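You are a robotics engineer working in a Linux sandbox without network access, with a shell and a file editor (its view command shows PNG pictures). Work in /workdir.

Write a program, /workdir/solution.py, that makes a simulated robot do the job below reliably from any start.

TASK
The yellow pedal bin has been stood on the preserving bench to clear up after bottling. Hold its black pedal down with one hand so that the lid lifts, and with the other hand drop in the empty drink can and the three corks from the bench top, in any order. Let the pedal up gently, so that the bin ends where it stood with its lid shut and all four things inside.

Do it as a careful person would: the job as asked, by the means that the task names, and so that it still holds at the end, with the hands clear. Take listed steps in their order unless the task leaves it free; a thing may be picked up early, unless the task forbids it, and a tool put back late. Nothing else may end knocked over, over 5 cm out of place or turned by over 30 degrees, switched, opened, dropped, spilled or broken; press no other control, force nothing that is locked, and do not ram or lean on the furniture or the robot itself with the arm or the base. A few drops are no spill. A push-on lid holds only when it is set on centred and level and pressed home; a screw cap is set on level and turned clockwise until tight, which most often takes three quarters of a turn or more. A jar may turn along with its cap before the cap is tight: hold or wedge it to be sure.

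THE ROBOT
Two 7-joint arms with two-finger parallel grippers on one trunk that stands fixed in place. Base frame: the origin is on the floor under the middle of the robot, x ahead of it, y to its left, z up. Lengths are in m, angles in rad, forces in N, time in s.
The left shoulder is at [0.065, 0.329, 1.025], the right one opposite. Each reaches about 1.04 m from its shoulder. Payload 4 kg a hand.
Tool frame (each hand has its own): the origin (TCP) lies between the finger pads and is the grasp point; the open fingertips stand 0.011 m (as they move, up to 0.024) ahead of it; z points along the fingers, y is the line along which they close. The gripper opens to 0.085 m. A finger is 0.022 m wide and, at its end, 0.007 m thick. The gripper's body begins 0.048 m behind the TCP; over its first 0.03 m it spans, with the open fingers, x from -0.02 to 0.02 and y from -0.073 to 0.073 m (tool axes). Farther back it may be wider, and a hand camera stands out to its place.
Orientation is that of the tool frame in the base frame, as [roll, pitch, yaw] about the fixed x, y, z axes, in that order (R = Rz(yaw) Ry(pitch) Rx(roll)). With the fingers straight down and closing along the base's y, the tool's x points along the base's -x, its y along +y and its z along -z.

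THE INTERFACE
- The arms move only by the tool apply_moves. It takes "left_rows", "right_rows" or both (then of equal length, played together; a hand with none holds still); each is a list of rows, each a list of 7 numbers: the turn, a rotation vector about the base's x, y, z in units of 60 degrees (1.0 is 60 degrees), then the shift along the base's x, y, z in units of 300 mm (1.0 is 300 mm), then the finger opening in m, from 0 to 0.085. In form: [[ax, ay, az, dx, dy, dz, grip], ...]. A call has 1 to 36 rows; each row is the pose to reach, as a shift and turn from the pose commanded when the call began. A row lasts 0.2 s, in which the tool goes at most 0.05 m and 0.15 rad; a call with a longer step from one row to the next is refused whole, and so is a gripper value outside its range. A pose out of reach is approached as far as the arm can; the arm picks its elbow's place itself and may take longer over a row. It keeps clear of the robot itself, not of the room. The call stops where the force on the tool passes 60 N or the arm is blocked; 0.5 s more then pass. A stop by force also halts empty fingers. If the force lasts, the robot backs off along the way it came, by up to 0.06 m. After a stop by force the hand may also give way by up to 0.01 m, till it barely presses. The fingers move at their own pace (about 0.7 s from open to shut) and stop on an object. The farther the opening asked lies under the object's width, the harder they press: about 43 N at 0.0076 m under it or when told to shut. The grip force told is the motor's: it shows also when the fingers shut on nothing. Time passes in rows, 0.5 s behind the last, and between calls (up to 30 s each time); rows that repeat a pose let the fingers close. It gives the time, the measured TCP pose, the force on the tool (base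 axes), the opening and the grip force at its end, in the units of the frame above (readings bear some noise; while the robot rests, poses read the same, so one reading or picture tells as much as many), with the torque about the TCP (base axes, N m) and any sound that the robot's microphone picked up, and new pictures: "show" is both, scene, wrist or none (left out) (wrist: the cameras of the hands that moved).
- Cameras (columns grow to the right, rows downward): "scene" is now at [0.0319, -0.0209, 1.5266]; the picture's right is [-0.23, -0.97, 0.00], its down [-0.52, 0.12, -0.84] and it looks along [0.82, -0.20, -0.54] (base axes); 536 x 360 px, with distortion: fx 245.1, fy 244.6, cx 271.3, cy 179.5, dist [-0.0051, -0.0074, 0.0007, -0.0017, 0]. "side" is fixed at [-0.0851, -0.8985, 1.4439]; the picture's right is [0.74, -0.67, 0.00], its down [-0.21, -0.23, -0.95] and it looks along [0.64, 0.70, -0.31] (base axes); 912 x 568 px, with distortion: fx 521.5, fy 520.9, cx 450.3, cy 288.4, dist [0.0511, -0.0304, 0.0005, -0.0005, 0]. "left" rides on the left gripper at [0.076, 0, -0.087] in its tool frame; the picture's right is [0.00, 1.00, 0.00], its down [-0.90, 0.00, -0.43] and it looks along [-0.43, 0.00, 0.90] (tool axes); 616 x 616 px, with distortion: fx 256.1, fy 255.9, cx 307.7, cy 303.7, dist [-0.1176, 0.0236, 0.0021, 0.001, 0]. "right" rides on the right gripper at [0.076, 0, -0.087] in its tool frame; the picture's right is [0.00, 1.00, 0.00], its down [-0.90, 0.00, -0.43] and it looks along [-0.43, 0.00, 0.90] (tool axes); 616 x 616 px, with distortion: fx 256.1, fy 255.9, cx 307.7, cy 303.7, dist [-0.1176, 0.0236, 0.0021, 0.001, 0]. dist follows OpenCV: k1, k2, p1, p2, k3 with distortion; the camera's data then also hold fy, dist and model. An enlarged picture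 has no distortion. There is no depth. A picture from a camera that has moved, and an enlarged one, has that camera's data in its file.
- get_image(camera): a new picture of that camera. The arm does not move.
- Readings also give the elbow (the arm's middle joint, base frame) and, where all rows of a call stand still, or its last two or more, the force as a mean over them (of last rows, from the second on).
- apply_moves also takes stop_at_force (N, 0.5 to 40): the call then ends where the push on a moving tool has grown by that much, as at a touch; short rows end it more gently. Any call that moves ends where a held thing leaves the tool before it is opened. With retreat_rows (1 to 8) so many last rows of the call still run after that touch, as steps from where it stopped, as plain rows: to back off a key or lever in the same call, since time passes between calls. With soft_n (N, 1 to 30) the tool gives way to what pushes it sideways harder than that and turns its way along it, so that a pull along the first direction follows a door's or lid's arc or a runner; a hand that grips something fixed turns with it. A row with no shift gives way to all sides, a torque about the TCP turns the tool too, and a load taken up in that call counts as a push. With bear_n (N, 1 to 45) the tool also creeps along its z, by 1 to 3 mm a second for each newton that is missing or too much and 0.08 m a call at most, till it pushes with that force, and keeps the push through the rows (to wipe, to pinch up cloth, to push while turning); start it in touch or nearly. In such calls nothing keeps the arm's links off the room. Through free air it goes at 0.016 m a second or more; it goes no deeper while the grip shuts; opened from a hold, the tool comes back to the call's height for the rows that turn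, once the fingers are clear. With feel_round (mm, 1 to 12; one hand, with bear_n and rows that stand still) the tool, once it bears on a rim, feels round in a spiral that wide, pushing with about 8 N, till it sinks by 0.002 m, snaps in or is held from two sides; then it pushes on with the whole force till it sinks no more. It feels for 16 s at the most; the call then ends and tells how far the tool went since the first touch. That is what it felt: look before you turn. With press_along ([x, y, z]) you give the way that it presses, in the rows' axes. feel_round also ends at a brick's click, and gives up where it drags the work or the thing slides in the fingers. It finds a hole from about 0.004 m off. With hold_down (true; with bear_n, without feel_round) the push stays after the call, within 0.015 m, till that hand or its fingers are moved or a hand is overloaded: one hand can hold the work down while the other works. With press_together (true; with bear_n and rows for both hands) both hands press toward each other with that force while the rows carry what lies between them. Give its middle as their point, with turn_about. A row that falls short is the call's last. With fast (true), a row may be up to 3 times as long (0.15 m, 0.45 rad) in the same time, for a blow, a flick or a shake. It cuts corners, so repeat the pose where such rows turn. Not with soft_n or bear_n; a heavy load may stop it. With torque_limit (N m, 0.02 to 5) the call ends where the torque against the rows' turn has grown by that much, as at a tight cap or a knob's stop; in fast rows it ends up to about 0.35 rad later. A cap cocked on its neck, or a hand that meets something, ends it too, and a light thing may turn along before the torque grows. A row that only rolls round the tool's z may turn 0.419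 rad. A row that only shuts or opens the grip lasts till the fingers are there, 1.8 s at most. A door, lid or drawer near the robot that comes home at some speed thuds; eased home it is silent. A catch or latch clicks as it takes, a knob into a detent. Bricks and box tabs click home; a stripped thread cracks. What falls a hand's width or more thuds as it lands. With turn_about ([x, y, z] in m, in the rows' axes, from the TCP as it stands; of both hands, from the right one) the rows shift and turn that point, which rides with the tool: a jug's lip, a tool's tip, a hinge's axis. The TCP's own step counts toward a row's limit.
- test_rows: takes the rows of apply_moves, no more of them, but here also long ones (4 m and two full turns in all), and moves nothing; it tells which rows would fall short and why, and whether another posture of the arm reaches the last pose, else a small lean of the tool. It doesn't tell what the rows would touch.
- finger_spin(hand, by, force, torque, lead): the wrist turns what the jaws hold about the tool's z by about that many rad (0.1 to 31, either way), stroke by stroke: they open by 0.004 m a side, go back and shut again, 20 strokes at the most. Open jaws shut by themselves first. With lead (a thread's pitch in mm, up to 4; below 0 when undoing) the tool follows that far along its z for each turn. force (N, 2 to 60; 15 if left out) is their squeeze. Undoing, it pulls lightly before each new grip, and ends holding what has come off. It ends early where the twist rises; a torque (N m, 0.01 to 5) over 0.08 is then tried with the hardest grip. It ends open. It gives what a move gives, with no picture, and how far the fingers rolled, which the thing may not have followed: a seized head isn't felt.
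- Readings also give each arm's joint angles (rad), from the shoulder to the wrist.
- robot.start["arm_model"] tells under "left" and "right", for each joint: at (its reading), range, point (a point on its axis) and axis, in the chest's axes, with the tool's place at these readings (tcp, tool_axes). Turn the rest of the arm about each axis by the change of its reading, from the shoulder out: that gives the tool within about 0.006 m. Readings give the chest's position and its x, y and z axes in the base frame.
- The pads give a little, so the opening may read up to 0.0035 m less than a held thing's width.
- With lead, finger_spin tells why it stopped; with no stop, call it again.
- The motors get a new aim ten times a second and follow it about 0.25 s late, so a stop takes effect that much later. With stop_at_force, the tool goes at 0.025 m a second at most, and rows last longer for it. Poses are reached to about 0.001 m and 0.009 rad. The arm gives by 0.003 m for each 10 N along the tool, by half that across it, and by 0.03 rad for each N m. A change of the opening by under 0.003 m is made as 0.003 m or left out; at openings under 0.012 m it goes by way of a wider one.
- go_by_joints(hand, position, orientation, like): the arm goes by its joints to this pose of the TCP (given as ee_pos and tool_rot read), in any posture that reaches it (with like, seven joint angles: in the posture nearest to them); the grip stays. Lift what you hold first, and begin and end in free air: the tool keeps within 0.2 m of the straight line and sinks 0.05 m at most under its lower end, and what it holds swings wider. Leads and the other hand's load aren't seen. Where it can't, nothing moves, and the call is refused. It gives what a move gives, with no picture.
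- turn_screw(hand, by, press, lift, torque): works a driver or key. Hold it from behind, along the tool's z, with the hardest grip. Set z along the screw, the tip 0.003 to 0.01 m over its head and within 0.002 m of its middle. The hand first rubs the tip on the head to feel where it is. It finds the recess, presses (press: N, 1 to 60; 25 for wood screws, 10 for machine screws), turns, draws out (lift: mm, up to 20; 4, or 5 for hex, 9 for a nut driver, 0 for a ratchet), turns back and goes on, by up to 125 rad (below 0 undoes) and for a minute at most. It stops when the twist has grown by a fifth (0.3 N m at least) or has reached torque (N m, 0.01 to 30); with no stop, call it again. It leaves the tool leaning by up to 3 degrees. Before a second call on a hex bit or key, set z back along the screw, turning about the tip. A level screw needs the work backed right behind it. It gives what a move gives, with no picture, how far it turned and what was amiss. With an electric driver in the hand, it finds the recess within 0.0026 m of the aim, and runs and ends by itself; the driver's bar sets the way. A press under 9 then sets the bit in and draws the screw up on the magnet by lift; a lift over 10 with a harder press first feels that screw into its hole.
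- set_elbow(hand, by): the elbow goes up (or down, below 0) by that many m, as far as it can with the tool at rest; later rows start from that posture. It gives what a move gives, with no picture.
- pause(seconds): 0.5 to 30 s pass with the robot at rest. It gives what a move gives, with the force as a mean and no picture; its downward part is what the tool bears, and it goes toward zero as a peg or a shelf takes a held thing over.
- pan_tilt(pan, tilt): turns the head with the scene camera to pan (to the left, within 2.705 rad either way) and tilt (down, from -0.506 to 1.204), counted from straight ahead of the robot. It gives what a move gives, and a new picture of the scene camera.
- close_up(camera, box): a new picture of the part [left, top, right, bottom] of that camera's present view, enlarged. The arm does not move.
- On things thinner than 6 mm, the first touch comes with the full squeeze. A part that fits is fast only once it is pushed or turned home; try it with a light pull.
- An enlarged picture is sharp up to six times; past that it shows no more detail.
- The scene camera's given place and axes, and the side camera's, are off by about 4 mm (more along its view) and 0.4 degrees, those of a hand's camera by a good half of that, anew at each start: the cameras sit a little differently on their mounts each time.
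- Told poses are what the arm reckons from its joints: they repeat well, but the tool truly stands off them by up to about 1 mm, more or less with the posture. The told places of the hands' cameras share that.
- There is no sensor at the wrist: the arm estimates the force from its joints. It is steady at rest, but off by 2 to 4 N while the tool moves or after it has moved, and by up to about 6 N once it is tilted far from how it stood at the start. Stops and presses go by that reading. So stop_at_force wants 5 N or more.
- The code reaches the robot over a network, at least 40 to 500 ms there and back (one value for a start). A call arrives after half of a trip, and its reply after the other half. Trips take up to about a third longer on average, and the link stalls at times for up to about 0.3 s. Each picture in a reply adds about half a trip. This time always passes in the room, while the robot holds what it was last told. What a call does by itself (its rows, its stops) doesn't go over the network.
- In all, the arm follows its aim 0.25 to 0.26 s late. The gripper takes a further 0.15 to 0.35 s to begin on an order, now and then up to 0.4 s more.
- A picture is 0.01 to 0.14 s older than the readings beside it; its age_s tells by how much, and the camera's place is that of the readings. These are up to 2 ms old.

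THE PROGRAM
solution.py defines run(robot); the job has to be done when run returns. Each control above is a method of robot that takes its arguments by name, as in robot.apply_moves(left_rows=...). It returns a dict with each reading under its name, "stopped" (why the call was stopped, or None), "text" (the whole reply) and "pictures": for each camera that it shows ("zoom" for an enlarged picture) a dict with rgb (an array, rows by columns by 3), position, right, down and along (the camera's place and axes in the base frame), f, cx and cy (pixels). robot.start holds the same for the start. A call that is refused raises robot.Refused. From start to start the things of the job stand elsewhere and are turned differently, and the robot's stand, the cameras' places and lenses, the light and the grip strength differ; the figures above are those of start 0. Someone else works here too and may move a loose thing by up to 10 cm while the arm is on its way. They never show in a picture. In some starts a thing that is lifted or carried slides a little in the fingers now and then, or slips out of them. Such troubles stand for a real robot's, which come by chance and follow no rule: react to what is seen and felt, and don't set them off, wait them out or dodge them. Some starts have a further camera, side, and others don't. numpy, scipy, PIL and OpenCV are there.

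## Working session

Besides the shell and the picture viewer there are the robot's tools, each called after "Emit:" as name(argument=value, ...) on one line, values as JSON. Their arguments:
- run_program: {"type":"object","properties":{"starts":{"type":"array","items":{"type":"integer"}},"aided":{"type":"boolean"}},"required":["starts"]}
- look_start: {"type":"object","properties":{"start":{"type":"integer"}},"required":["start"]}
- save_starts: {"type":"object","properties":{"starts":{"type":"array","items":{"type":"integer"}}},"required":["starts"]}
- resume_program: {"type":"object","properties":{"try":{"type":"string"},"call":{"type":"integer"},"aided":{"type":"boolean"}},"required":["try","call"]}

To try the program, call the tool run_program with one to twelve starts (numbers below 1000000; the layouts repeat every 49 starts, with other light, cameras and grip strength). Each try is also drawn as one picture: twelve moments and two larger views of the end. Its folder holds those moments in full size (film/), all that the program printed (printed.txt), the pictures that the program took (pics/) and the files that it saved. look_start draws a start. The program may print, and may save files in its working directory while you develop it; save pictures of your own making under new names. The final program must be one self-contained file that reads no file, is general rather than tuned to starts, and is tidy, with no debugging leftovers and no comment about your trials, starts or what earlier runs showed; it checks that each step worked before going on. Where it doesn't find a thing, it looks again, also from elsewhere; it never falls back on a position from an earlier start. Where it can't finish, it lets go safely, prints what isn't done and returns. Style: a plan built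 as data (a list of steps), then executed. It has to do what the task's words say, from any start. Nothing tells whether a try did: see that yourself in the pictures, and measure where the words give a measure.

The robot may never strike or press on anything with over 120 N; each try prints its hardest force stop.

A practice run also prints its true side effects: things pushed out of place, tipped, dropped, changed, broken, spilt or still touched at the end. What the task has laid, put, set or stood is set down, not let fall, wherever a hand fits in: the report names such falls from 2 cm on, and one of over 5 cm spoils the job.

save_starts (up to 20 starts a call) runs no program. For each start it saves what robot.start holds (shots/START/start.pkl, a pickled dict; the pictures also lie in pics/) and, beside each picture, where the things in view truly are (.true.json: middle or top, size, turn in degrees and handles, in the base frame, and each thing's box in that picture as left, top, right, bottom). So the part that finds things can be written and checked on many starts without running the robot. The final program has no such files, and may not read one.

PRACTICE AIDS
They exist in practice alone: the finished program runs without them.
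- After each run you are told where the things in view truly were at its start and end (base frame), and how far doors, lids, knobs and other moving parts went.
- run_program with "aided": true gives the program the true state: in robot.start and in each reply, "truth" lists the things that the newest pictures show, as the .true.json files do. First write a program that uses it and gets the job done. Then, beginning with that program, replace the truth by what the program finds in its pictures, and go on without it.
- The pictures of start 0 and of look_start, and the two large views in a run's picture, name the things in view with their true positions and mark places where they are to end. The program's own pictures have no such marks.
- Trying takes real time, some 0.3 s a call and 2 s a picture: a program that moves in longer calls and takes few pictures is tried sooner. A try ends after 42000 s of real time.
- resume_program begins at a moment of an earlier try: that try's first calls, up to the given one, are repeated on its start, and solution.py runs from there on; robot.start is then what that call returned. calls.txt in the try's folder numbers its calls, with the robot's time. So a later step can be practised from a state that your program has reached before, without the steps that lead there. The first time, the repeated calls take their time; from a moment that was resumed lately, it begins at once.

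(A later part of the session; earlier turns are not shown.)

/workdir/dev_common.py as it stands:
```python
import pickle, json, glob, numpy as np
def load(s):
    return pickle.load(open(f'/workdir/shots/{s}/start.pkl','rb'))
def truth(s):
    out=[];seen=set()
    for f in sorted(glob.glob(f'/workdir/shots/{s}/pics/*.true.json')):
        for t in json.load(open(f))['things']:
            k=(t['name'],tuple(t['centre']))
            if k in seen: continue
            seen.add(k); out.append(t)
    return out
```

```bash
cd /workdir && cat src/p8*.py
```

```text
# ---------------------------------------------------------------- the steps

TRIES, ROUNDS = 3, 6
TURN_TOLERANCE, PLACE_TOLERANCE = 4.0, 0.01
PEDAL_FORCE_LIMIT = 50.0


class Slipped(Trouble):
    """A thing has left the fingers."""


@dataclass
class Hold:
    """A thing in a hand, the pose in which it was taken, and its spheres in the tool frame."""
    thing: Thing
    grasp: np.ndarray
    load: np.ndarray


class Job:
    """The steps of the job, and what is known of its state."""

    def __init__(self, robot):
        self.body, self.room = Body(robot), Room()
        self.parks = {}
        self.to_do = dict(WANTED)
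        self.held = {}                                   # what each hand holds
        self.home, self.bin_handled = None, False        # the bin as it stood
        self.pedal_hand, self.pedal_bottom = None, None  # the hand on the pedal, and its height there
        self.setbacks = []                               # places at which a thing could not be handled

    # Getting about.

    def space(self, side, solids=None, without=()):
        solids = self.room.solids(without) if solids is None else solids
        return Space(self.body.arms[side], solids, self.body.balls(OTHER[side]))

    def check_hold(self, side):
        if side in self.held and not self.body.holds(side):
            raise Slipped(f"a {self.held.pop(side).thing.kind} has slipped out of the fingers")

    def go(self, side, pose, without=()):
        """Takes a hand, with what it holds, to a pose by a clear way."""
        body, hold = self.body, self.held.get(side)
        load, without = (hold.load, [hold.thing]) if hold else (NO_LOAD, without)
        for _ in range(TRIES):
            way = self.space(side, without=without).route(body.pose(side), pose, body.opening[side], load,
                                                          self.room.bench)
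            arrived = body.follow(side, way, LADEN if hold else FREE)
            self.check_hold(side)
            if arrived:
                return
            if body.state["stopped"]:
                break
        raise Trouble(f"the {side} arm did not get to where it was sent")

    def park(self, *sides):
        """Draws hands in to their shoulders, unless they are on the pedal."""
        for side in sides or SIDES:
            if side != self.pedal_hand and travel(self.body.pose(side), self.parks[side]) > 0.02:
                self.go(side, self.parks[side])

    def get_ready(self):
        """Draws both hands in, out of the head camera's way and with the elbows up, and finds the bin."""
        body = self.body
        bin_ = find_bin([View(body.state["pictures"]["scene"], body.all_balls())])
        ahead = heading_of(bin_.xy) if bin_ else np.degrees(body.state["head pan, tilt"][0])
        for side in SIDES:
            heading = ahead + 55.0 * OUTWARD[side]
            place = at_height(body.arms[side].shoulder, 1.14) + 0.26 * level(heading)
            self.parks[side] = np.r_[place, heading, 90.0, 0.0]
        body.nudge({side: self.parks[side][:3] - body.place(side) for side in SIDES}, FREE)
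        for side in SIDES:
            body.take_posture(side, self.parks[side])
        for pan in ahead + np.array([0.0, -30.0, 30.0]):
            view = body.head_view(pan)
            self.home = self.room.bin = find_bin([view])
            self.room.bench = self.room.bin and find_bench(view, self.room.bin)
            if self.room.bench:
                return
        raise Trouble("the bin is not to be seen on the bench")

    # Looking.

    def turned(self):
        return self.room.bin.yaw - self.home.yaw

    def missing(self):
        return sum(self.to_do.values()) - len(self.room.things)

    def note_bin(self, views, touched=False):
        """Measures the bin again. If someone else has moved it, that is its place from now on."""
        old, new = self.room.bin, find_bin(views, self.room.bin)
        if new is None:
            raise Trouble("the bin is not to be seen")
        new.yaw, new.is_open = old.yaw + wrap(new.yaw - old.yaw), old.is_open
        self.bin_handled |= touched
        if not self.bin_handled or not touched and apart(new.xy, old.xy) > 0.03:
            self.home = Bin(new.xy, new.yaw - self.turned())
        self.room.bin = new

    def note_things(self, view):
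        """Brings the things that a view shows up to date, and returns them."""
        found, shown = find_things(view, self.room), []
        for kind, count in self.to_do.items():
            known, new = ([thing for thing in things if thing.kind == kind] for things in (self.room.things, found))
            gaps = np.array([[apart(a.xy, b.xy) for b in new] for a in known]).reshape(len(known), len(new))
            pairs = {j: known[i] for i, j in zip(*linear_sum_assignment(np.sqrt(gaps)))
                     if gaps[i, j] < 0.15 or len(known) >= count and not view.on_hand}
            for j, thing in enumerate(new):
                if j in pairs:
                    pairs[j].xy, pairs[j].lying = thing.xy, thing.lying
                    shown.append(pairs[j])
                elif len(known) < count:
                    known.append(thing)
                    self.room.things.append(thing)
                    shown.append(thing)
        self.room.cruet = find_cruet(view, self.room) or self.room.cruet
        return shown

    def survey(self):
        """Finds everything on the bench, looking again from elsewhere for what is missing."""
        body, room = self.body, self.room
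        view = body.head_view(room.bench.heading + 3.0, BENCH_TILES)
        self.note_bin([view])
        room.bench = find_bench(view, room.bin) or room.bench
        room.fixtures = find_fixtures(view, room.bench)
        room.clutter, room.things = [], []
        kinds = [thing.kind for thing in find_things(view, room)]
        self.to_do = {kind: max(count, kinds.count(kind)) for kind, count in self.to_do.items()}
        self.note_things(view)
        room.clutter = find_clutter(view, room)
        for pan in (25.0, -25.0):
            if self.missing():
                self.note_things(body.head_view(room.bench.heading + pan, BENCH_TILES))
        for side in SIDES:
            self.search(side)

    def search(self, side):
        """Passes a hand camera over the bench as long as something is missing."""
        bench = self.room.bench
        middle = bench.local(self.body.arms[side].shoulder)[1]
        for depth, along in grid((0.1, 0.38), (0.0, 0.25, -0.25, 0.5)):
            spot = bench.point(bench.front + depth, middle + along * OUTWARD[side])
            if self.missing() and bench.inset(spot) > 0:
                self.look_at(side, spot)
        self.park(side)

    def look_at(self, side, spot, without=()):
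        """Returns the things that a hand camera sees around a spot, if it can be brought there."""
        pose = choose_look(self.space(side), spot, self.body.opening[side])
        if not pose:
            return []
        self.go(side, pose.poses[0], without)
        return self.note_things(self.body.hand_view(side))

    def find_again(self, side, thing):
        """Looks for a thing that is not where it was thought to be."""
        body, room = self.body, self.room
        if thing in self.look_at(side, at_height(thing.xy, BENCH_Z), [thing]):
            return
        self.park(side)
        if thing not in self.note_things(body.head_view(room.bench.heading + 3.0, BENCH_TILES)):
            room.things.remove(thing)
            raise Trouble(f"a {thing.kind} is not to be seen")

    def look_at_bin(self, sides, touched=False):
        bin_ = self.room.bin
        views = [self.body.head_view(heading_of(bin_.xy), around=post(bin_.xy, 0.2, BIN_TOP_Z))]
        self.note_bin(views + [self.body.hand_view(side) for side in sides], touched)

    def lid_is_up(self):
        """What the head camera shows of the lid; if it is hidden, whether the pedal is down."""
        bin_ = self.room.bin
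        seen = mouth_shows(self.body.head_view(heading_of(bin_.xy)), bin_)
        if seen is None and self.pedal_hand:
            return abs(self.body.place(self.pedal_hand)[2] - self.pedal_bottom) < 0.004
        return bool(seen)

    # Handling things.

    def choose_grasp(self, side, thing, place):
        space = self.space(side, without=[thing])
        options, costs = grasp_options(space, thing)
        if place is not None:
            costs = costs + set_down_costs(space, replace(thing, xy=place), options)
        choice = cheapest(options, costs + 1.5 * travel(options[:, 0], self.body.pose(side)))
        if not choice:
            raise Trouble(f"the {side} hand cannot get at a {thing.kind}")
        return choice.poses

    def line_up(self, side, thing, place):
        """Brings the open fingers in line with a thing, as seen from there. Returns the grasp's poses."""
        for _ in range(2 * TRIES):
            poses, thought = self.choose_grasp(side, thing, place), replace(thing)
            self.body.opening[side] = opening_for(thing)
            self.go(side, poses[0])
            if thing not in self.note_things(self.body.hand_view(side)):
                self.find_again(side, thing)
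            elif thing.is_like(thought):
                poses = shifted(poses, at_height(thing.xy - thought.xy, 0.0))
                gaps = self.space(side, without=[thing]).clearance(poses, opening_for(thing), low=True)[0]
                if gaps.min() > 0 or gaps.min() > TIGHT and apart(thing.xy, thought.xy) < 0.003:
                    return poses
        raise Trouble(f"the {side} hand could not be lined up with a {thing.kind}")

    def pick_up(self, side, thing, place):
        """Takes a thing off the bench, in a way that allows setting it down at a place, if one is given."""
        body = self.body
        for _ in range(TRIES):
            look, high, _, grasp, lift = self.line_up(side, thing, place)
            if body.follow(side, [high], NEAR) and body.follow(side, [grasp], NEAR, stop_at_force=12):
                body.grip(side, 2 * SIZES[thing.kind][0] - SQUEEZE[thing.kind])
                if body.holds(side):
                    self.held[side] = Hold(thing, grasp, load_of(thing, grasp))
                    body.follow(side, [lift], NEAR)
                    return self.check_hold(side)
            body.grip(side, opening_for(thing))
            body.follow(side, [look], NEAR)
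        raise Trouble(f"a {thing.kind} could not be picked up")

    def release(self, side):
        self.body.grip(side, opening_for(self.held.pop(side).thing))

    def set_down(self, side, place):
        """Sets the thing in a hand down at a place, as it stood."""
        body, hold = self.body, self.held[side]
        options, costs = grasp_options(self.space(side, without=[hold.thing]), replace(hold.thing, xy=place))
        costs = np.minimum(costs, 1e3) + ((options[:, 0, 3] - hold.grasp[3]) / 120) ** 2
        look, _, _, rest, lift = options[np.argmin(costs + 1e4 * np.abs(options[:, 0, 4] - hold.grasp[4]))]
        self.go(side, lift)
        body.follow(side, [shifted(rest, 0.02 * UP)], NEAR)
        body.follow(side, [rest], NEAR, stop_at_force=6)
        self.release(side)
        hold.thing.xy = place
        body.follow(side, [look], NEAR)
        if hold.thing not in self.note_things(body.hand_view(side)):
            self.find_again(side, hold.thing)

    def let_fall(self, side):
        """Carries the thing in a hand over the open bin and lets go of it."""
        hold = self.held[side]
        drop = choose_drop(self.space(side, without=[hold.thing]), self.room.bin, hold.load, opening_for(hold.thing))
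        if not drop:
            raise Trouble(f"the {side} hand cannot get over the bin")
        self.go(side, drop.poses[0])
        if not self.lid_is_up():
            raise Trouble("the lid has come down")
        self.go(side, drop.poses[1])
        self.release(side)
        if self.body.holds(side):
            raise Trouble(f"a {hold.thing.kind} does not leave the fingers")
        self.room.things.remove(hold.thing)
        self.to_do[hold.thing.kind] -= 1
        self.body.follow(side, drop.poses[:1], LADEN)

    def fetch(self, side, thing, place=None):
        """Takes a thing to a place, or else into the bin, and goes after it if it slips."""
        for _ in range(TRIES):
            try:
                self.pick_up(side, thing, place)
                return self.let_fall(side) if place is None else self.set_down(side, place)
            except Slipped as slip:
                print(slip)
            thing.xy = self.body.place(side)[:2]
            over_mouth = self.room.bin.is_open and apart(thing.xy, self.room.bin.xy) < BIN_RADIUS + 0.03
            self.body.grip(side, opening_for(thing))
            try:
                self.find_again(side, thing)
            except Trouble:
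                if not over_mouth or thing in self.room.things:
                    raise
                self.to_do[thing.kind] -= 1
                return None
        raise Trouble(f"a {thing.kind} keeps slipping")

    def put_back(self):
        """Sets down what the hands still hold, where it was taken."""
        for side, hold in list(self.held.items()):
            self.set_down(side, hold.thing.xy)

    def move_over(self, side, thing, place):
        self.park(OTHER[side])
        try:
            self.fetch(side, thing, place)
        except Trouble:
            self.setbacks.append(thing.xy)
            raise

    def drop_in(self, side, thing):
        """Drops a thing into the open bin. One that cannot be fetched now is left for the next round."""
        try:
            self.fetch(side, thing)
        except Trouble as trouble:
            if side in self.held or self.body.state["stopped"]:
                raise
            print(f"a {thing.kind} is left for later: {trouble}")
            self.setbacks.append(thing.xy)

    # Handling the bin.

    def turn_bin(self, goal):
        """Turns the bin on its place, stroke by stroke between two fingertips, to an angle from how it stood."""
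        body, room = self.body, self.room
        for _ in range(30):
            to_go = goal - self.turned()
            if abs(to_go) < TURN_TOLERANCE and apart(room.bin.xy, self.home.xy) < PLACE_TOLERANCE:
                return self.park()
            solids = room.surroundings() + room.bin.swept()
            spaces = {side: Space(body.arms[side], solids, NO_LOAD) for side in SIDES}
            stroke, thought = choose_stroke(spaces, room.bin, to_go / STROKE_YIELD), room.bin.xy
            if not stroke:
                break
            grips, sweep = stroke
            for side in SIDES:
                body.opening[side] = 0.0
                self.go(side, wall_poses(room.bin.xy, grips[side], WALL_CLEAR))
            if not self.bin_handled:
                self.look_at_bin(SIDES)
            if apart(room.bin.xy, thought) < 0.02:
                self.stroke(grips, sweep)
                self.look_at_bin(SIDES, touched=True)
            trace("stroke", sweep, grips, "turned", self.turned(), "off", room.bin.xy - self.home.xy)
        raise Trouble("the bin could not be turned")

    def stroke(self, grips, sweep):
        """Takes the bin between the fingertips, carries them round it and toward its place, and lets go."""
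        body, xy = self.body, self.room.bin.xy
        homeward = np.clip(1.3 * (self.home.xy - xy), -0.03, 0.03)

        def tips(distance, share):
            return np.array([wall_poses(xy + share * homeward, grips[side], distance, share * sweep)[:3]
                             for side in SIDES])

        body.nudge(dict(zip(SIDES, tips(WALL_SQUEEZE, 0) - [body.place(side) for side in SIDES])), 0.004)
        trace("squeeze", [body.read(side, "wrist_force") for side in SIDES])
        shares = np.linspace(0, 1, int(abs(sweep) / 2.5) + 4)[1:]
        arc = np.stack([tips(WALL_SQUEEZE, share) - tips(WALL_SQUEEZE, 0) for share in shares], 1)
        body.play(dict(zip(SIDES, arc)))
        trace("arc", [body.read(side, "wrist_force") for side in SIDES])
        body.nudge(dict(zip(SIDES, tips(WALL_CLEAR, 1) - tips(WALL_SQUEEZE, 1))), 0.006)

    def turn_back(self):
        if self.bin_handled:
            self.turn_bin(0.0)

    def press_pedal(self, side):
        """Presses the pedal to the end of its travel, where the hand stays."""
        body, room = self.body, self.room
        self.park(OTHER[side])
        for _ in range(TRIES):
            thought = room.bin.pedal_spot()
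            press = choose_press(self.space(side, room.surroundings() + room.bin.solids(pedal=False)), room.bin, side)
            if not press:
                raise Trouble(f"the {side} hand cannot get at the pedal")
            body.opening[side] = 0.0
            self.go(side, press.poses[0])
            self.look_at_bin([side])
            _, over, _, bottom = shifted(press.poses, room.bin.pedal_spot() - thought)
            if apart(room.bin.pedal_spot(), thought) < 0.02 and body.follow(side, [over], NEAR):
                self.bear_down(side, bottom[2])
                if self.lid_is_up():
                    room.bin.is_open = True
                    return
                self.ease_pedal_up()
        raise Trouble("the lid does not lift")

    def bear_down(self, side, expected):
        """Lowers a hand in small steps until the pedal gives no more, at about the expected height."""
        body = self.body
        unloaded = body.read(side, "wrist_force")[2]
        for _ in range(20):
            before = body.place(side)[2]
            stopped = body.nudge({side: -0.005 * UP}, 0.0017)
            now, force = body.place(side)[2], body.read(side, "wrist_force")[2] - unloaded
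            trace("press", now, expected, body.read(side, "wrist_force"))
            stalled = before - now < 0.0015 and now < expected + 0.4 * PEDAL_TRAVEL
            if stalled or stopped or force > PEDAL_FORCE_LIMIT or now < expected - 0.008:
                break
        self.pedal_hand, self.pedal_bottom = side, now

    def ease_pedal_up(self):
        """Lets the pedal up, very slowly as the lid settles, and takes the hand off it."""
        body, side = self.body, self.pedal_hand
        if side is None:
            return
        for _ in range(40):
            to_go = self.pedal_bottom + PEDAL_TRAVEL - body.place(side)[2]
            if to_go < -0.003:
                break
            body.nudge({side: 0.0028 * UP}, 0.0006 if to_go > 0.007 else 0.00008)
            trace("ease", to_go, body.read(side, "wrist_force"))
        self.pedal_hand, self.room.bin.is_open = None, False
        clear = shifted(body.pose(side), 0.01 * UP)
        body.follow(side, [clear, backed(clear, 0.08)], NEAR)

    def check_lid_shut(self):
        self.room.bin.is_open = self.lid_is_up()
        if self.room.bin.is_open:
            raise Trouble("the lid has not shut")

    def shortfalls(self):
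        """What is not done."""
        lines = [f"{count} {kind}(s) not known to be in the bin" for kind, count in self.to_do.items() if count]
        if self.room.bin and self.room.bin.is_open:
            lines.append("the lid is not shut")
        if self.bin_handled and (abs(self.turned()) > 3 * TURN_TOLERANCE
                                 or apart(self.room.bin.xy, self.home.xy) > 2 * PLACE_TOLERANCE):
            lines.append("the bin does not stand as it stood")
        return lines


# ---------------------------------------------------------------- the plan

def build_plan(job):
    """The steps that get the things that lie about into the bin."""
    approach = Planner(job.room, job.body.arms, job.parks, job.setbacks).best(job.turned())
    trace(approach)
    if not approach.things:
        return []
    return ([(job.move_over, *move) for move in approach.moves]
            + [(job.turn_bin, job.turned() + approach.turn)] * bool(approach.turn)
            + [(job.press_pedal, approach.pedal_hand)]
            + [(job.drop_in, OTHER[approach.pedal_hand], thing) for thing in approach.things])


def letting_go(job):
    """The steps that end a round, however far it got."""
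    return [(job.put_back,), (job.park,), (job.ease_pedal_up,), (job.park,), (job.check_lid_shut,)]


def execute(plan, regardless=False):
    """Runs steps in order, as a rule only up to one that fails. Tells whether all of them worked."""
    worked = True
    for step, *arguments in plan:
        try:
            trace("step", step.__name__, arguments, step.__self__.body.state["time"])
            step(*arguments)
        except Trouble as trouble:
            print(f"{step.__name__}: {trouble}")
            worked = False
            if not regardless:
                break
    return worked


def run(robot):
    job = Job(robot)
    if execute([(job.get_ready,), (job.survey,)]):
        for _ in range(ROUNDS):
            plan = build_plan(job)
            if not plan:
                break
            execute(plan)
            execute(letting_go(job), regardless=True)
            if not execute([(job.survey,)]):
                break
        execute([(job.turn_back,), (job.park,)], regardless=True)
    print("; ".join(f"Not done: {line}" for line in job.shortfalls()) or "Done.")
```

```bash
cd /workdir && for s in 19 1 33; do echo "=== $s"; cat runs/017_start$s/printed.txt | cut -c1-300; grep -v '^press\|^ease\|^squeeze\|^arc' runs/017_start$s/trace.txt | cut -c1-330 | head -70; done
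```

```text
=== 19
a can has slipped out of the fingers
a can is left for later: a can is not to be seen
drop_in: the lid has come down
put_back: there is no clear way for the arm
a cork has slipped out of the fingers
a cork is left for later: a cork is not to be seen
Not done: 1 can(s) not known to be in the bin; Not done: 1 cork(s) not known to be in the bin
real 1319 cpu 29 calls 253
step get_ready [] 0.0
step survey [] 16.8
Approach(turn=np.float64(0.0), pedal_hand='right', cost=np.float64(6.274262150108774), moves=[], things=[Thing(kind='can', xy=array([ 0.568, -0.235]), lying=None), Thing(kind='cork', xy=array([0.618, 0.163]), lying=None), Thing(kind='cork', xy=array([0.618, 0.306]), lying=None), Thing(kind='cork', xy=array([0.875, 0.274]), lying
step press_pedal ['right'] 18.4
   [ 24 apply_moves 46.8 None ['heard: click'] ]
step drop_in ['left', Thing(kind='can', xy=array([ 0.568, -0.235]), lying=None)] 51.6
   [ 35 apply_moves 67.3 stopped in row 5 (left hand): the held thing left the tool; the commanded pose is now the measured one [] ]
   [ 36 apply_moves 69.7 None ['heard: thud, thud'] ]
step drop_in ['left', Thing(kind='cork', xy=array([0.618, 0.163]), lying=None)] 78.5
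   [ 56 apply_moves 102.9 None ['heard: thud'] ]
step drop_in ['left', Thing(kind='cork', xy=array([0.618, 0.306]), lying=None)] 104.2
   [ 67 apply_moves 128.6 None ['heard: thud'] ]
step drop_in ['left', Thing(kind='cork', xy=array([0.85 , 0.265]), lying=None)] 129.8
   [ 73 apply_moves 141.6 stopped in row 4 (left hand): the force on the tool changed by as much as was asked; the commanded pose now lies on the row's line, as far along as the tool got [] ]
   [ 79 apply_moves 151.2 stopped in row 5 (left hand): the force on the tool changed by as much as was asked; the commanded pose now lies on the row's line, as far along as the tool got [] ]
step put_back [] 175.4
step park [] 175.4
step ease_pedal_up [] 184.7
step park [] 240.4
step check_lid_shut [] 246.2
step survey [] 247.4
Approach(turn=np.float64(0.0), pedal_hand='right', cost=np.float64(1.731683370837472), moves=[], things=[Thing(kind='cork', xy=array([0.511, 0.766]), lying=None)])
step press_pedal ['right'] 325.0
   [ 169 apply_moves 346.7 None ['heard: click'] ]
step drop_in ['left', Thing(kind='cork', xy=array([0.511, 0.766]), lying=None)] 350.3
   [ 173 apply_moves 354.1 None ['heard: thud, thud, thud, thud'] ]
step put_back [] 360.1
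step park [] 360.1
step ease_pedal_up [] 360.1
step park [] 425.4
step check_lid_shut [] 431.0
step survey [] 432.1
Approach(turn=0.0, pedal_hand='', cost=10.0, moves=[], things=[])
step turn_back [] 503.3
step park [] 503.3
=== 1
turn_bin: the left arm did not get to where it was sent
turn_bin: the left arm did not get to where it was sent
turn_bin: the left arm did not get to where it was sent
turn_bin: the left arm did not get to where it was sent
turn_bin: the left arm did not get to where it was sent
Done.
real 1852 cpu 109 calls 391
step get_ready [] 0.0
step survey [] 21.7
Approach(turn=np.float64(135.0), pedal_hand='right', cost=np.float64(10.27659304712018), moves=[], things=[Thing(kind='cork', xy=array([0.192, 0.464]), lying=None), Thing(kind='cork', xy=array([0.252, 0.436]), lying=None), Thing(kind='can', xy=array([0.581, 0.123]), lying=None), Thing(kind='cork', xy=array([0.522, 0.681]), lying
step turn_bin [np.float64(135.0)] 36.3
   [ 30 apply_moves 54.3 stopped in row 15 (left hand): the arm was blocked; the commanded pose is now the measured one [] ]
step put_back [] 54.3
step park [] 54.3
step ease_pedal_up [] 60.5
step park [] 60.5
step check_lid_shut [] 60.5
step survey [] 61.8
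Approach(turn=np.float64(135.0), pedal_hand='right', cost=np.float64(10.317609705700244), moves=[], things=[Thing(kind='cork', xy=array([0.189, 0.461]), lying=None), Thing(kind='cork', xy=array([0.252, 0.435]), lying=None), Thing(kind='can', xy=array([0.573, 0.112]), lying=None), Thing(kind='cork', xy=array([0.522, 0.681]), lyin
step turn_bin [np.float64(135.0)] 85.5
   [ 62 apply_moves 107.8 stopped in row 15 (left hand): the arm was blocked; the commanded pose is now the measured one [] ]
step put_back [] 107.8
step park [] 107.8
step ease_pedal_up [] 114.7
step park [] 114.7
step check_lid_shut [] 114.7
step survey [] 116.0
Approach(turn=np.float64(150.0), pedal_hand='right', cost=np.float64(10.330920432656615), moves=[], things=[Thing(kind='cork', xy=array([0.19, 0.46]), lying=None), Thing(kind='cork', xy=array([0.252, 0.434]), lying=None), Thing(kind='can', xy=array([0.574, 0.112]), lying=None), Thing(kind='cork', xy=array([0.523, 0.682]), lying=
step turn_bin [np.float64(150.0)] 141.4
   [ 94 apply_moves 163.9 stopped in row 15 (left hand): the arm was blocked; the commanded pose is now the measured one [] ]
step put_back [] 163.9
step park [] 163.9
step ease_pedal_up [] 171.0
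step park [] 171.0
step check_lid_shut [] 171.0
step survey [] 172.3
Approach(turn=np.float64(150.0), pedal_hand='right', cost=np.float64(10.30786648144389), moves=[], things=[Thing(kind='cork', xy=array([0.189, 0.46 ]), lying=None), Thing(kind='cork', xy=array([0.252, 0.434]), lying=None), Thing(kind='can', xy=array([0.574, 0.113]), lying=None), Thing(kind='cork', xy=array([0.523, 0.681]), lying
step turn_bin [np.float64(150.0)] 197.5
   [ 127 apply_moves 219.2 stopped in row 15 (left hand): the arm was blocked; the commanded pose is now the measured one [] ]
step put_back [] 219.2
step park [] 219.2
step ease_pedal_up [] 226.5
step park [] 226.5
step check_lid_shut [] 226.5
step survey [] 227.8
Approach(turn=np.float64(135.0), pedal_hand='right', cost=np.float64(10.31995662419304), moves=[], things=[Thing(kind='cork', xy=array([0.189, 0.463]), lying=None), Thing(kind='cork', xy=array([0.251, 0.435]), lying=None), Thing(kind='can', xy=array([0.574, 0.111]), lying=None), Thing(kind='cork', xy=array([0.526, 0.671]), lying
step turn_bin [np.float64(135.0)] 289.0
stroke 45.0 {'left': array([ 87.872,   0.96 , -42.128,  14.   ,   0.   ]), 'right': array([-97.128,   0.96 ,  87.872,  38.   ,   0.   ])} turned 44.23641338429391 off [0.012 0.007]
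   [ 190 apply_moves 334.0 stopped in row 5 (left hand): the arm was blocked; the commanded pose is now the measured one [] ]
step put_back [] 334.0
step park [] 334.0
step ease_pedal_up [] 346.8
step park [] 346.8
step check_lid_shut [] 346.8
step survey [] 347.9
Approach(turn=np.float64(90.0), pedal_hand='right', cost=np.float64(6.683751847874143), moves=[], things=[Thing(kind='cork', xy=array([0.189, 0.463]), lying=None), Thing(kind='cork', xy=array([0.253, 0.436]), lying=None), Thing(kind='can', xy=array([0.572, 0.114]), lying=None), Thing(kind='cork', xy=array([0.527, 0.672]), lying=
step turn_bin [np.float64(137.63575973564846)] 408.6
stroke 45.0 {'left': array([ 82.972,   0.96 , -42.028,  14.   ,   0.   ]), 'right': array([-102.028,    0.96 ,   87.972,   38.   ,    0.   ])} turned 85.64295412604088 off [0.014 0.005]
stroke 45.0 {'left': array([ 87.126,   0.96 , -42.874,  14.   ,   0.   ]), 'right': array([-97.874,   0.96 ,  87.126,  38.   ,   0.   ])} turned 127.85277243682492 off [0.003 0.001]
stroke 10.869985887581713 {'left': array([107.367,   0.96 , -42.633,  14.   ,   0.   ]), 'right': array([-72.633,   0.96 ,  94.867,  38.   ,   0.   ])} turned 141.33301564113572 off [ 0.003 -0.   ]
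step press_pedal ['right'] 485.1
   [ 283 apply_moves 503.5 None ['heard: click'] ]
step drop_in ['left', Thing(kind='cork', xy=array([0.189, 0.463]), lying=None)] 508.1
   [ 298 apply_moves 534.2 None ['heard: thud'] ]
step drop_in ['left', Thing(kind='cork', xy=array([0.249, 0.439]), lying=None)] 536.2
   [ 309 apply_moves 557.4 None ['heard: thud'] ]
step drop_in ['left', Thing(kind='can', xy=array([0.572, 0.114]), lying=None)] 558.5
   [ 320 apply_moves 581.4 None ['heard: thud'] ]
step drop_in ['left', Thing(kind='cork', xy=array([0.527, 0.672]), lying=None)] 582.7
   [ 331 apply_moves 605.8 None ['heard: thud'] ]
step put_back [] 607.1
step park [] 607.1
step ease_pedal_up [] 612.3
   [ 346 apply_moves 645.2 None ['heard: thud'] ]
step park [] 678.8
step check_lid_shut [] 683.7
step survey [] 684.8
=== 33
a cork is left for later: a cork could not be picked up
a can is left for later: the right arm did not get to where it was sent
turn_bin: the right arm did not get to where it was sent
turn_bin: the right arm did not get to where it was sent
turn_bin: the right arm did not get to where it was sent
turn_bin: the right arm did not get to where it was sent
turn_bin: the right arm did not get to where it was sent
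turn_back: the right arm did not get to where it was sent
Not done: 1 can(s) not known to be in the bin; Not done: 1 cork(s) not known to be in the bin; Not done: the bin does not stand as it stood
real 1687 cpu 41 calls 325
step get_ready [] 0.0
step survey [] 24.4
Approach(turn=np.float64(60.0), pedal_hand='left', cost=np.float64(6.18250028499688), moves=[], things=[Thing(kind='cork', xy=array([ 0.545, -0.014]), lying=None), Thing(kind='cork', xy=array([0.692, 0.032]), lying=None), Thing(kind='cork', xy=array([ 0.661, -0.218]), lying=None), Thing(kind='can', xy=array([ 0.624, -0.362]), ly
step turn_bin [np.float64(60.0)] 26.5
stroke 15.0 {'left': array([ 68.455,   0.96 , -46.545,  14.   ,   0.   ]), 'right': array([-121.545,    0.96 ,   38.455,   26.   ,    0.   ])} turned 14.103375970459382 off [0.005 0.004]
stroke 15.0 {'left': array([ 68.424,   0.96 , -46.576,  14.   ,   0.   ]), 'right': array([-121.576,    0.96 ,   38.424,   26.   ,    0.   ])} turned 24.95120850778423 off [0.01  0.003]
stroke 20.0 {'left': array([ 78.396,   0.96 , -39.104,  26.   ,   0.   ]), 'right': array([-121.604,    0.96 ,   30.896,   26.   ,    0.   ])} turned 38.11625213602534 off [0.027 0.002]
stroke 10.0 {'left': array([ 78.537,   0.96 , -46.463,  14.   ,   0.   ]), 'right': array([-116.463,    0.96 ,   31.037,   26.   ,    0.   ])} turned 40.618951075108924 off [0.022 0.003]
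stroke 15.0 {'left': array([ 73.574,   0.96 , -46.426,  14.   ,   0.   ]), 'right': array([-121.426,    0.96 ,   31.074,   26.   ,    0.   ])} turned 47.00546441013515 off [0.018 0.002]
stroke 14.438372877627614 {'left': array([ 73.481,   0.96 , -46.519,  14.   ,   0.   ]), 'right': array([-121.519,    0.96 ,   30.981,   26.   ,    0.   ])} turned 62.98685510458475 off [0.018 0.001]
stroke -3.3187278939830533 {'left': array([ 83.415,   0.96 , -46.585,  14.   ,   0.   ]), 'right': array([-106.585,    0.96 ,   30.915,   26.   ,    0.   ])} turned 68.34234264755608 off [0.004 0.004]
stroke -9.269269608395645 {'left': array([ 83.413,   0.96 , -46.587,  14.   ,   0.   ]), 'right': array([-106.587,    0.96 ,   38.413,   26.   ,    0.   ])} turned 56.21195060121701 off [0.005 0.002]
step press_pedal ['left'] 188.2
   [ 103 apply_moves 211.9 None ['heard: click'] ]
step drop_in ['right', Thing(kind='cork', xy=array([ 0.545, -0.014]), lying=None)] 216.0
   [ 116 apply_moves 244.4 None ['heard: thud'] ]
step drop_in ['right', Thing(kind='cork', xy=array([0.694, 0.024]), lying=None)] 246.0
   [ 127 apply_moves 269.0 None ['heard: thud'] ]
step drop_in ['right', Thing(kind='cork', xy=array([ 0.662, -0.224]), lying=None)] 270.5
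step drop_in ['right', Thing(kind='can', xy=array([ 0.621, -0.366]), lying=None)] 289.1
step put_back [] 293.2
step park [] 293.2
step ease_pedal_up [] 299.2
step park [] 375.8
step check_lid_shut [] 381.4
step survey [] 382.7
Approach(turn=np.float64(15.0), pedal_hand='left', cost=np.float64(6.015261293587349), moves=[('right', Thing(kind='cork', xy=array([ 0.662, -0.218]), lying=None), array([ 0.612, -0.191])), ('right', Thing(kind='can', xy=array([ 0.624, -0.362]), lying=None), array([ 0.615, -0.351]))], things=[Thing(kind='cork', xy=array([ 0.662,
step move_over ['right', Thing(kind='cork', xy=array([ 0.662, -0.218]), lying=None), array([ 0.612, -0.191])] 384.4
step move_over ['right', Thing(kind='can', xy=array([ 0.621, -0.368]), lying=None), array([ 0.615, -0.351])] 418.2
step turn_bin [np.float64(70.18980599150356)] 438.9
step put_back [] 451.9
step park [] 451.9
step ease_pedal_up [] 464.2
step park [] 464.2
step check_lid_shut [] 464.2
step survey [] 465.7
Approach(turn=np.float64(15.0), pedal_hand='left', cost=np.float64(3.9096291115565682), moves=[('right', Thing(kind='can', xy=array([ 0.617, -0.347]), lying=None), array([ 0.615, -0.351]))], things=[Thing(kind='cork', xy=array([ 0.611, -0.185]), lying=None), Thing(kind='can', xy=array([ 0.617, -0.347]), lying=None)])
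step move_over ['right', Thing(kind='can', xy=array([ 0.617, -0.347]), lying=None), array([ 0.615, -0.351])] 467.3
step turn_bin [np.float64(70.19896889072709)] 497.1
step put_back [] 510.5
step park [] 510.5
step ease_pedal_up [] 522.6
step park [] 522.6
step check_lid_shut [] 522.6
step survey [] 524.1
Approach(turn=np.float64(15.0), pedal_hand='left', cost=np.float64(3.911220011753485), moves=[('right', Thing(kind='can', xy=array([ 0.617, -0.348]), lying=None), array([ 0.615, -0.351]))], things=[Thing(kind='cork', xy=array([ 0.612, -0.186]), lying=None), Thing(kind='can', xy=array([ 0.617, -0.348]), lying=None)])
step move_over ['right', Thing(kind='can', xy=array([ 0.617, -0.348]), lying=None), array([ 0.615, -0.351])] 525.8
step turn_bin [np.float64(70.35125640387508)] 555.3
step put_back [] 569.2
step park [] 569.2
step ease_pedal_up [] 581.9
step park [] 581.9
step check_lid_shut [] 581.9
step survey [] 583.4
Approach(turn=np.float64(15.0), pedal_hand='left', cost=np.float64(3.909105672684162), moves=[('right', Thing(kind='can', xy=array([ 0.616, -0.347]), lying=None), array([ 0.615, -0.351]))], things=[Thing(kind='cork', xy=array([ 0.611, -0.185]), lying=None), Thing(kind='can', xy=array([ 0.616, -0.347]), lying=None)])
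step move_over ['right', Thing(kind='can', xy=array([ 0.616, -0.347]), lying=None), array([ 0.615, -0.351])] 585.0
step turn_bin [np.float64(70.16788905951256)] 614.9
step put_back [] 628.1
step park [] 628.1
step ease_pedal_up [] 639.9
step park [] 639.9
step check_lid_shut [] 639.9
step survey [] 641.4
Approach(turn=np.float64(15.0), pedal_hand='left', cost=np.float64(3.9085596765158725), moves=[('right', Thing(kind='can', xy=array([ 0.617, -0.347]), lying=None), array([ 0.615, -0.351]))], things=[Thing(kind='cork', xy=array([ 0.611, -0.185]), lying=None), Thing(kind='can', xy=array([ 0.617, -0.347]), lying=None)])
step move_over ['right', Thing(kind='can', xy=array([ 0.617, -0.347]), lying=None), array([ 0.615, -0.351])] 643.1
step turn_bin [np.float64(70.07409581074648)] 671.0
step put_back [] 684.9
step park [] 684.9
step ease_pedal_up [] 697.5
step park [] 697.5
```

```bash
cd /workdir && cat dev/logs.py dev/replay.py dev/rooms.py dev/data.py dev/t_plan.py; ls runs/017_start19 | head; nproc
```

```text
from data import *
def calls(d):
    start,log=pickle.load(open(f'/workdir/runs/{d}/log.pkl','rb')); return start,log
class B(S.Body):
    def __init__(s,start):
        s.state=dict(start); s.arms={h:S.Arm(start,h) for h in S.SIDES}
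def views(d):
    """yields (call number, kind, view) for the surveys and hand pictures of a run"""
    start,log=calls(d); b=B(start)
    for i,(n,k,o) in enumerate(log):
        if isinstance(o,str): continue
        b.state.update(o)
        if n=='pan_tilt':
            z=[]
            for n2,k2,o2 in log[i+1:]:
                if n2!='close_up': break
                z.append(o2['pictures']['zoom'])
            p=o['pictures']['scene']; balls=b.all_balls()
            yield i+1,('survey' if len(z)==6 else 'bin' if z else 'plain'),(lambda p=p,z=z,balls=balls:S.View(S.mosaic(p,z) if z else p,balls))
        if n=='get_image':
            p=o['pictures'][k['camera']]; balls=b.all_balls()
            bes=np.linalg.norm(balls[:,:3]-p['position'],axis=1)<balls[:,3]+.03
            yield i+1,k['camera'],(lambda p=p,balls=balls[~bes]:S.View(p,balls,on_hand=True))
def room_from(v):
    b=S.find_bin([v]); be=S.find_bench(v,b); return S.Room(b,be,S.find_fixtures(v,be))
def draw(v,room,things):
    o=v.rgb.copy(); be=room.bench
    for so in room.fixtures+room.clutter+room.cruet+room.bin.solids(): cv2.polylines(o,[np.int32(v.hull(so.corners()))],True,(0,255,255),1)
    for t in things: cv2.polylines(o,[np.int32(v.hull(t.solid().corners()))],True,(255,0,0),2)
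    return o
from data import *
import traceback
class End(BaseException): pass
class Fake:
    class Refused(Exception): pass
    def __init__(s,d,upto=None):
        s.start,s.log=pickle.load(open(f'/workdir/runs/{d}/log.pkl','rb')); s.i=0; s.upto=upto or len(s.log)
    def __getattr__(s,name):
        def f(**kw):
            if s.i>=s.upto: raise End()
            n,k,out=s.log[s.i]; s.i+=1
            if n!=name: print('DIVERGED at',s.i,n,name); raise End()
            if isinstance(out,str): raise s.Refused(out)
            return out
        return f
def replay(d,upto=None):
    r=Fake(d,upto); jobs=[]; J=S.Job
    class J2(J):
        def __init__(s,*a): J.__init__(s,*a); jobs.append(s)
    S.Job=J2
    try: S.run(r)
    except End: pass
    finally: S.Job=J
    return jobs[0],r
def why(space,pose,opening,load=S.NO_LOAD):
    links,spare=space.arm.limb(pose); g=S.placed(np.concatenate([S.gripper_balls(opening),load]),pose[:3],S.frames(pose))
    out=[]
    for so in space.solids+[S.Balls(space.other_arm),S.TRUNK]:
        for nm,b in (('hand',g),('link',links)):
            d=so.distance(b[:,:3])-b[:,3]; out.append((round(float(d.min()),3),nm,int(d.argmin()),type(so).__name__,np.round(getattr(so,'centre',[0]),2).tolist()))
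    return 'spare %.3f'%spare,sorted(out)[:3]
from data import *
def room_of(s):
    d=load(s); T=truth(s); b=tbin(T); g=lambda n:[np.array(t['centre']) for t in T if t['name']==n]
    hd=45. if s%49 in(1,22) else 0.
    be=S.Bench(hd,0,0,0)
    if g('lettuce'): off=np.array(be.local(g('lettuce')[0]))-[.55,.6]
    elif g('vinegar crock tap'): off=np.array(be.local(g('vinegar crock tap')[0]))-[.765,.38]
    else: off={1:np.array([0,0.]),22:np.array([.05,0]),3:np.array([0,.21])}.get(s%49)
    if off is None: print('no offset',s); off=np.zeros(2)
    be=S.Bench(hd,.452+off[0],1.05+off[0],-.66+off[1]); P=lambda x,y:be.point(x+off[0],y+off[1])[:2]
    fx=S.crock_solids(P(.886,.381),hd)+S.crusher_solids(P(.712,-.42),hd)
    cl=[S.post(P(.56,.615),.054,.946),S.post(P(.76,.78),.08,.99),S.post(P(.545,.87),.046,1.03)]
    room=S.Room(b,be,fx,cl,[S.post(c,.033,.947) for c in g('vinegar cruet')],[S.Thing('can',c[:2]) for c in g('empty lemonade can')]+[S.Thing('cork',c[:2]) for c in g('cork')])
    arms={h:S.Arm(d,h) for h in S.SIDES}; az=S.heading_of(b.xy)
    parks={h:np.r_[S.at_height(arms[h].shoulder,1.14)+.26*S.level(az+55*S.OUTWARD[h]),az+55*S.OUTWARD[h],90,0] for h in S.SIDES}
    return room,arms,parks
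import pickle,sys,glob,re,importlib.util,time
sys.path.insert(0,'/workdir')
import numpy as np, cv2
np.set_printoptions(precision=3,suppress=True,linewidth=200)
import types
S=types.ModuleType('S'); sys.modules['S']=S
exec(compile(''.join(open(f).read() for f in sorted(glob.glob('/workdir/src/p*.py'))),'all.py','exec'),S.__dict__)
S.trace=print
from dev_common import load,truth
def balls(start,rd,skip=None):
    out=[]
    for h in S.SIDES:
        b=S.Arm(start,h).balls_at(rd[h+'_joint angles'],rd[h+'_finger_gap'])
        out.append(b[:0] if h==skip else b)
    return np.concatenate(out)
def sets():
    for f in sorted(glob.glob('/workdir/runs/009_start22/saved.pkl')+glob.glob('/workdir/runs/010_*/saved.pkl'),key=lambda f:int(re.findall(r'start(\d+)',f)[0])):
        s=int(re.findall(r'start(\d+)',f)[0]); D=pickle.load(open(f,'rb'))
        yield s,D,{'arm_model':D['model'],'chest position':[0,0,1.025]}
def view(D,st,k):
    h=k[1:] if k[1:] in S.SIDES else None
    return S.View(D[k][0],balls(st,D[k][2],h),on_hand=bool(h))
def tbin(T):
    b=[t for t in T if t['name']=='yellow recycling bin'][0]; return S.Bin(np.array(b['centre'][:2]),S.wrap(b['yaw']-90))
def head(D,st):
    return S.View(S.mosaic(D['over'][0],[D[k][0] for k in D if k[0]=='t' and k[1].isdigit()]),balls(st,D['over'][2]))
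from rooms import *
for s in eval(sys.argv[1]):
    room,arms,parks=room_of(s); t0=time.time(); pl=S.Planner(room,arms,parks,[])
    st=S.choose_stroke({h:pl.space(h,room.surroundings()+room.bin.swept()) for h in S.SIDES},room.bin,90.)
    try: a=pl.best(0.)
    except S.Trouble as e: print(s,'FAIL',e,st); continue
    print(s,room.bin.xy.round(2),round(room.bin.yaw),'turn',a.turn,a.pedal_hand,round(a.cost,1),[(h[0],t.kind,t.xy.round(2).tolist(),p.round(2).tolist()) for h,t,p in a.moves],'| stroke',st and (int(st[1]),[st[0][h].round(2).tolist()[:4] for h in S.SIDES]) if a.turn else '',round(time.time()-t0),flush=True)
calls.txt
film
film.png
log.pkl
pics
printed.txt
solution.py
trace.txt
2
```

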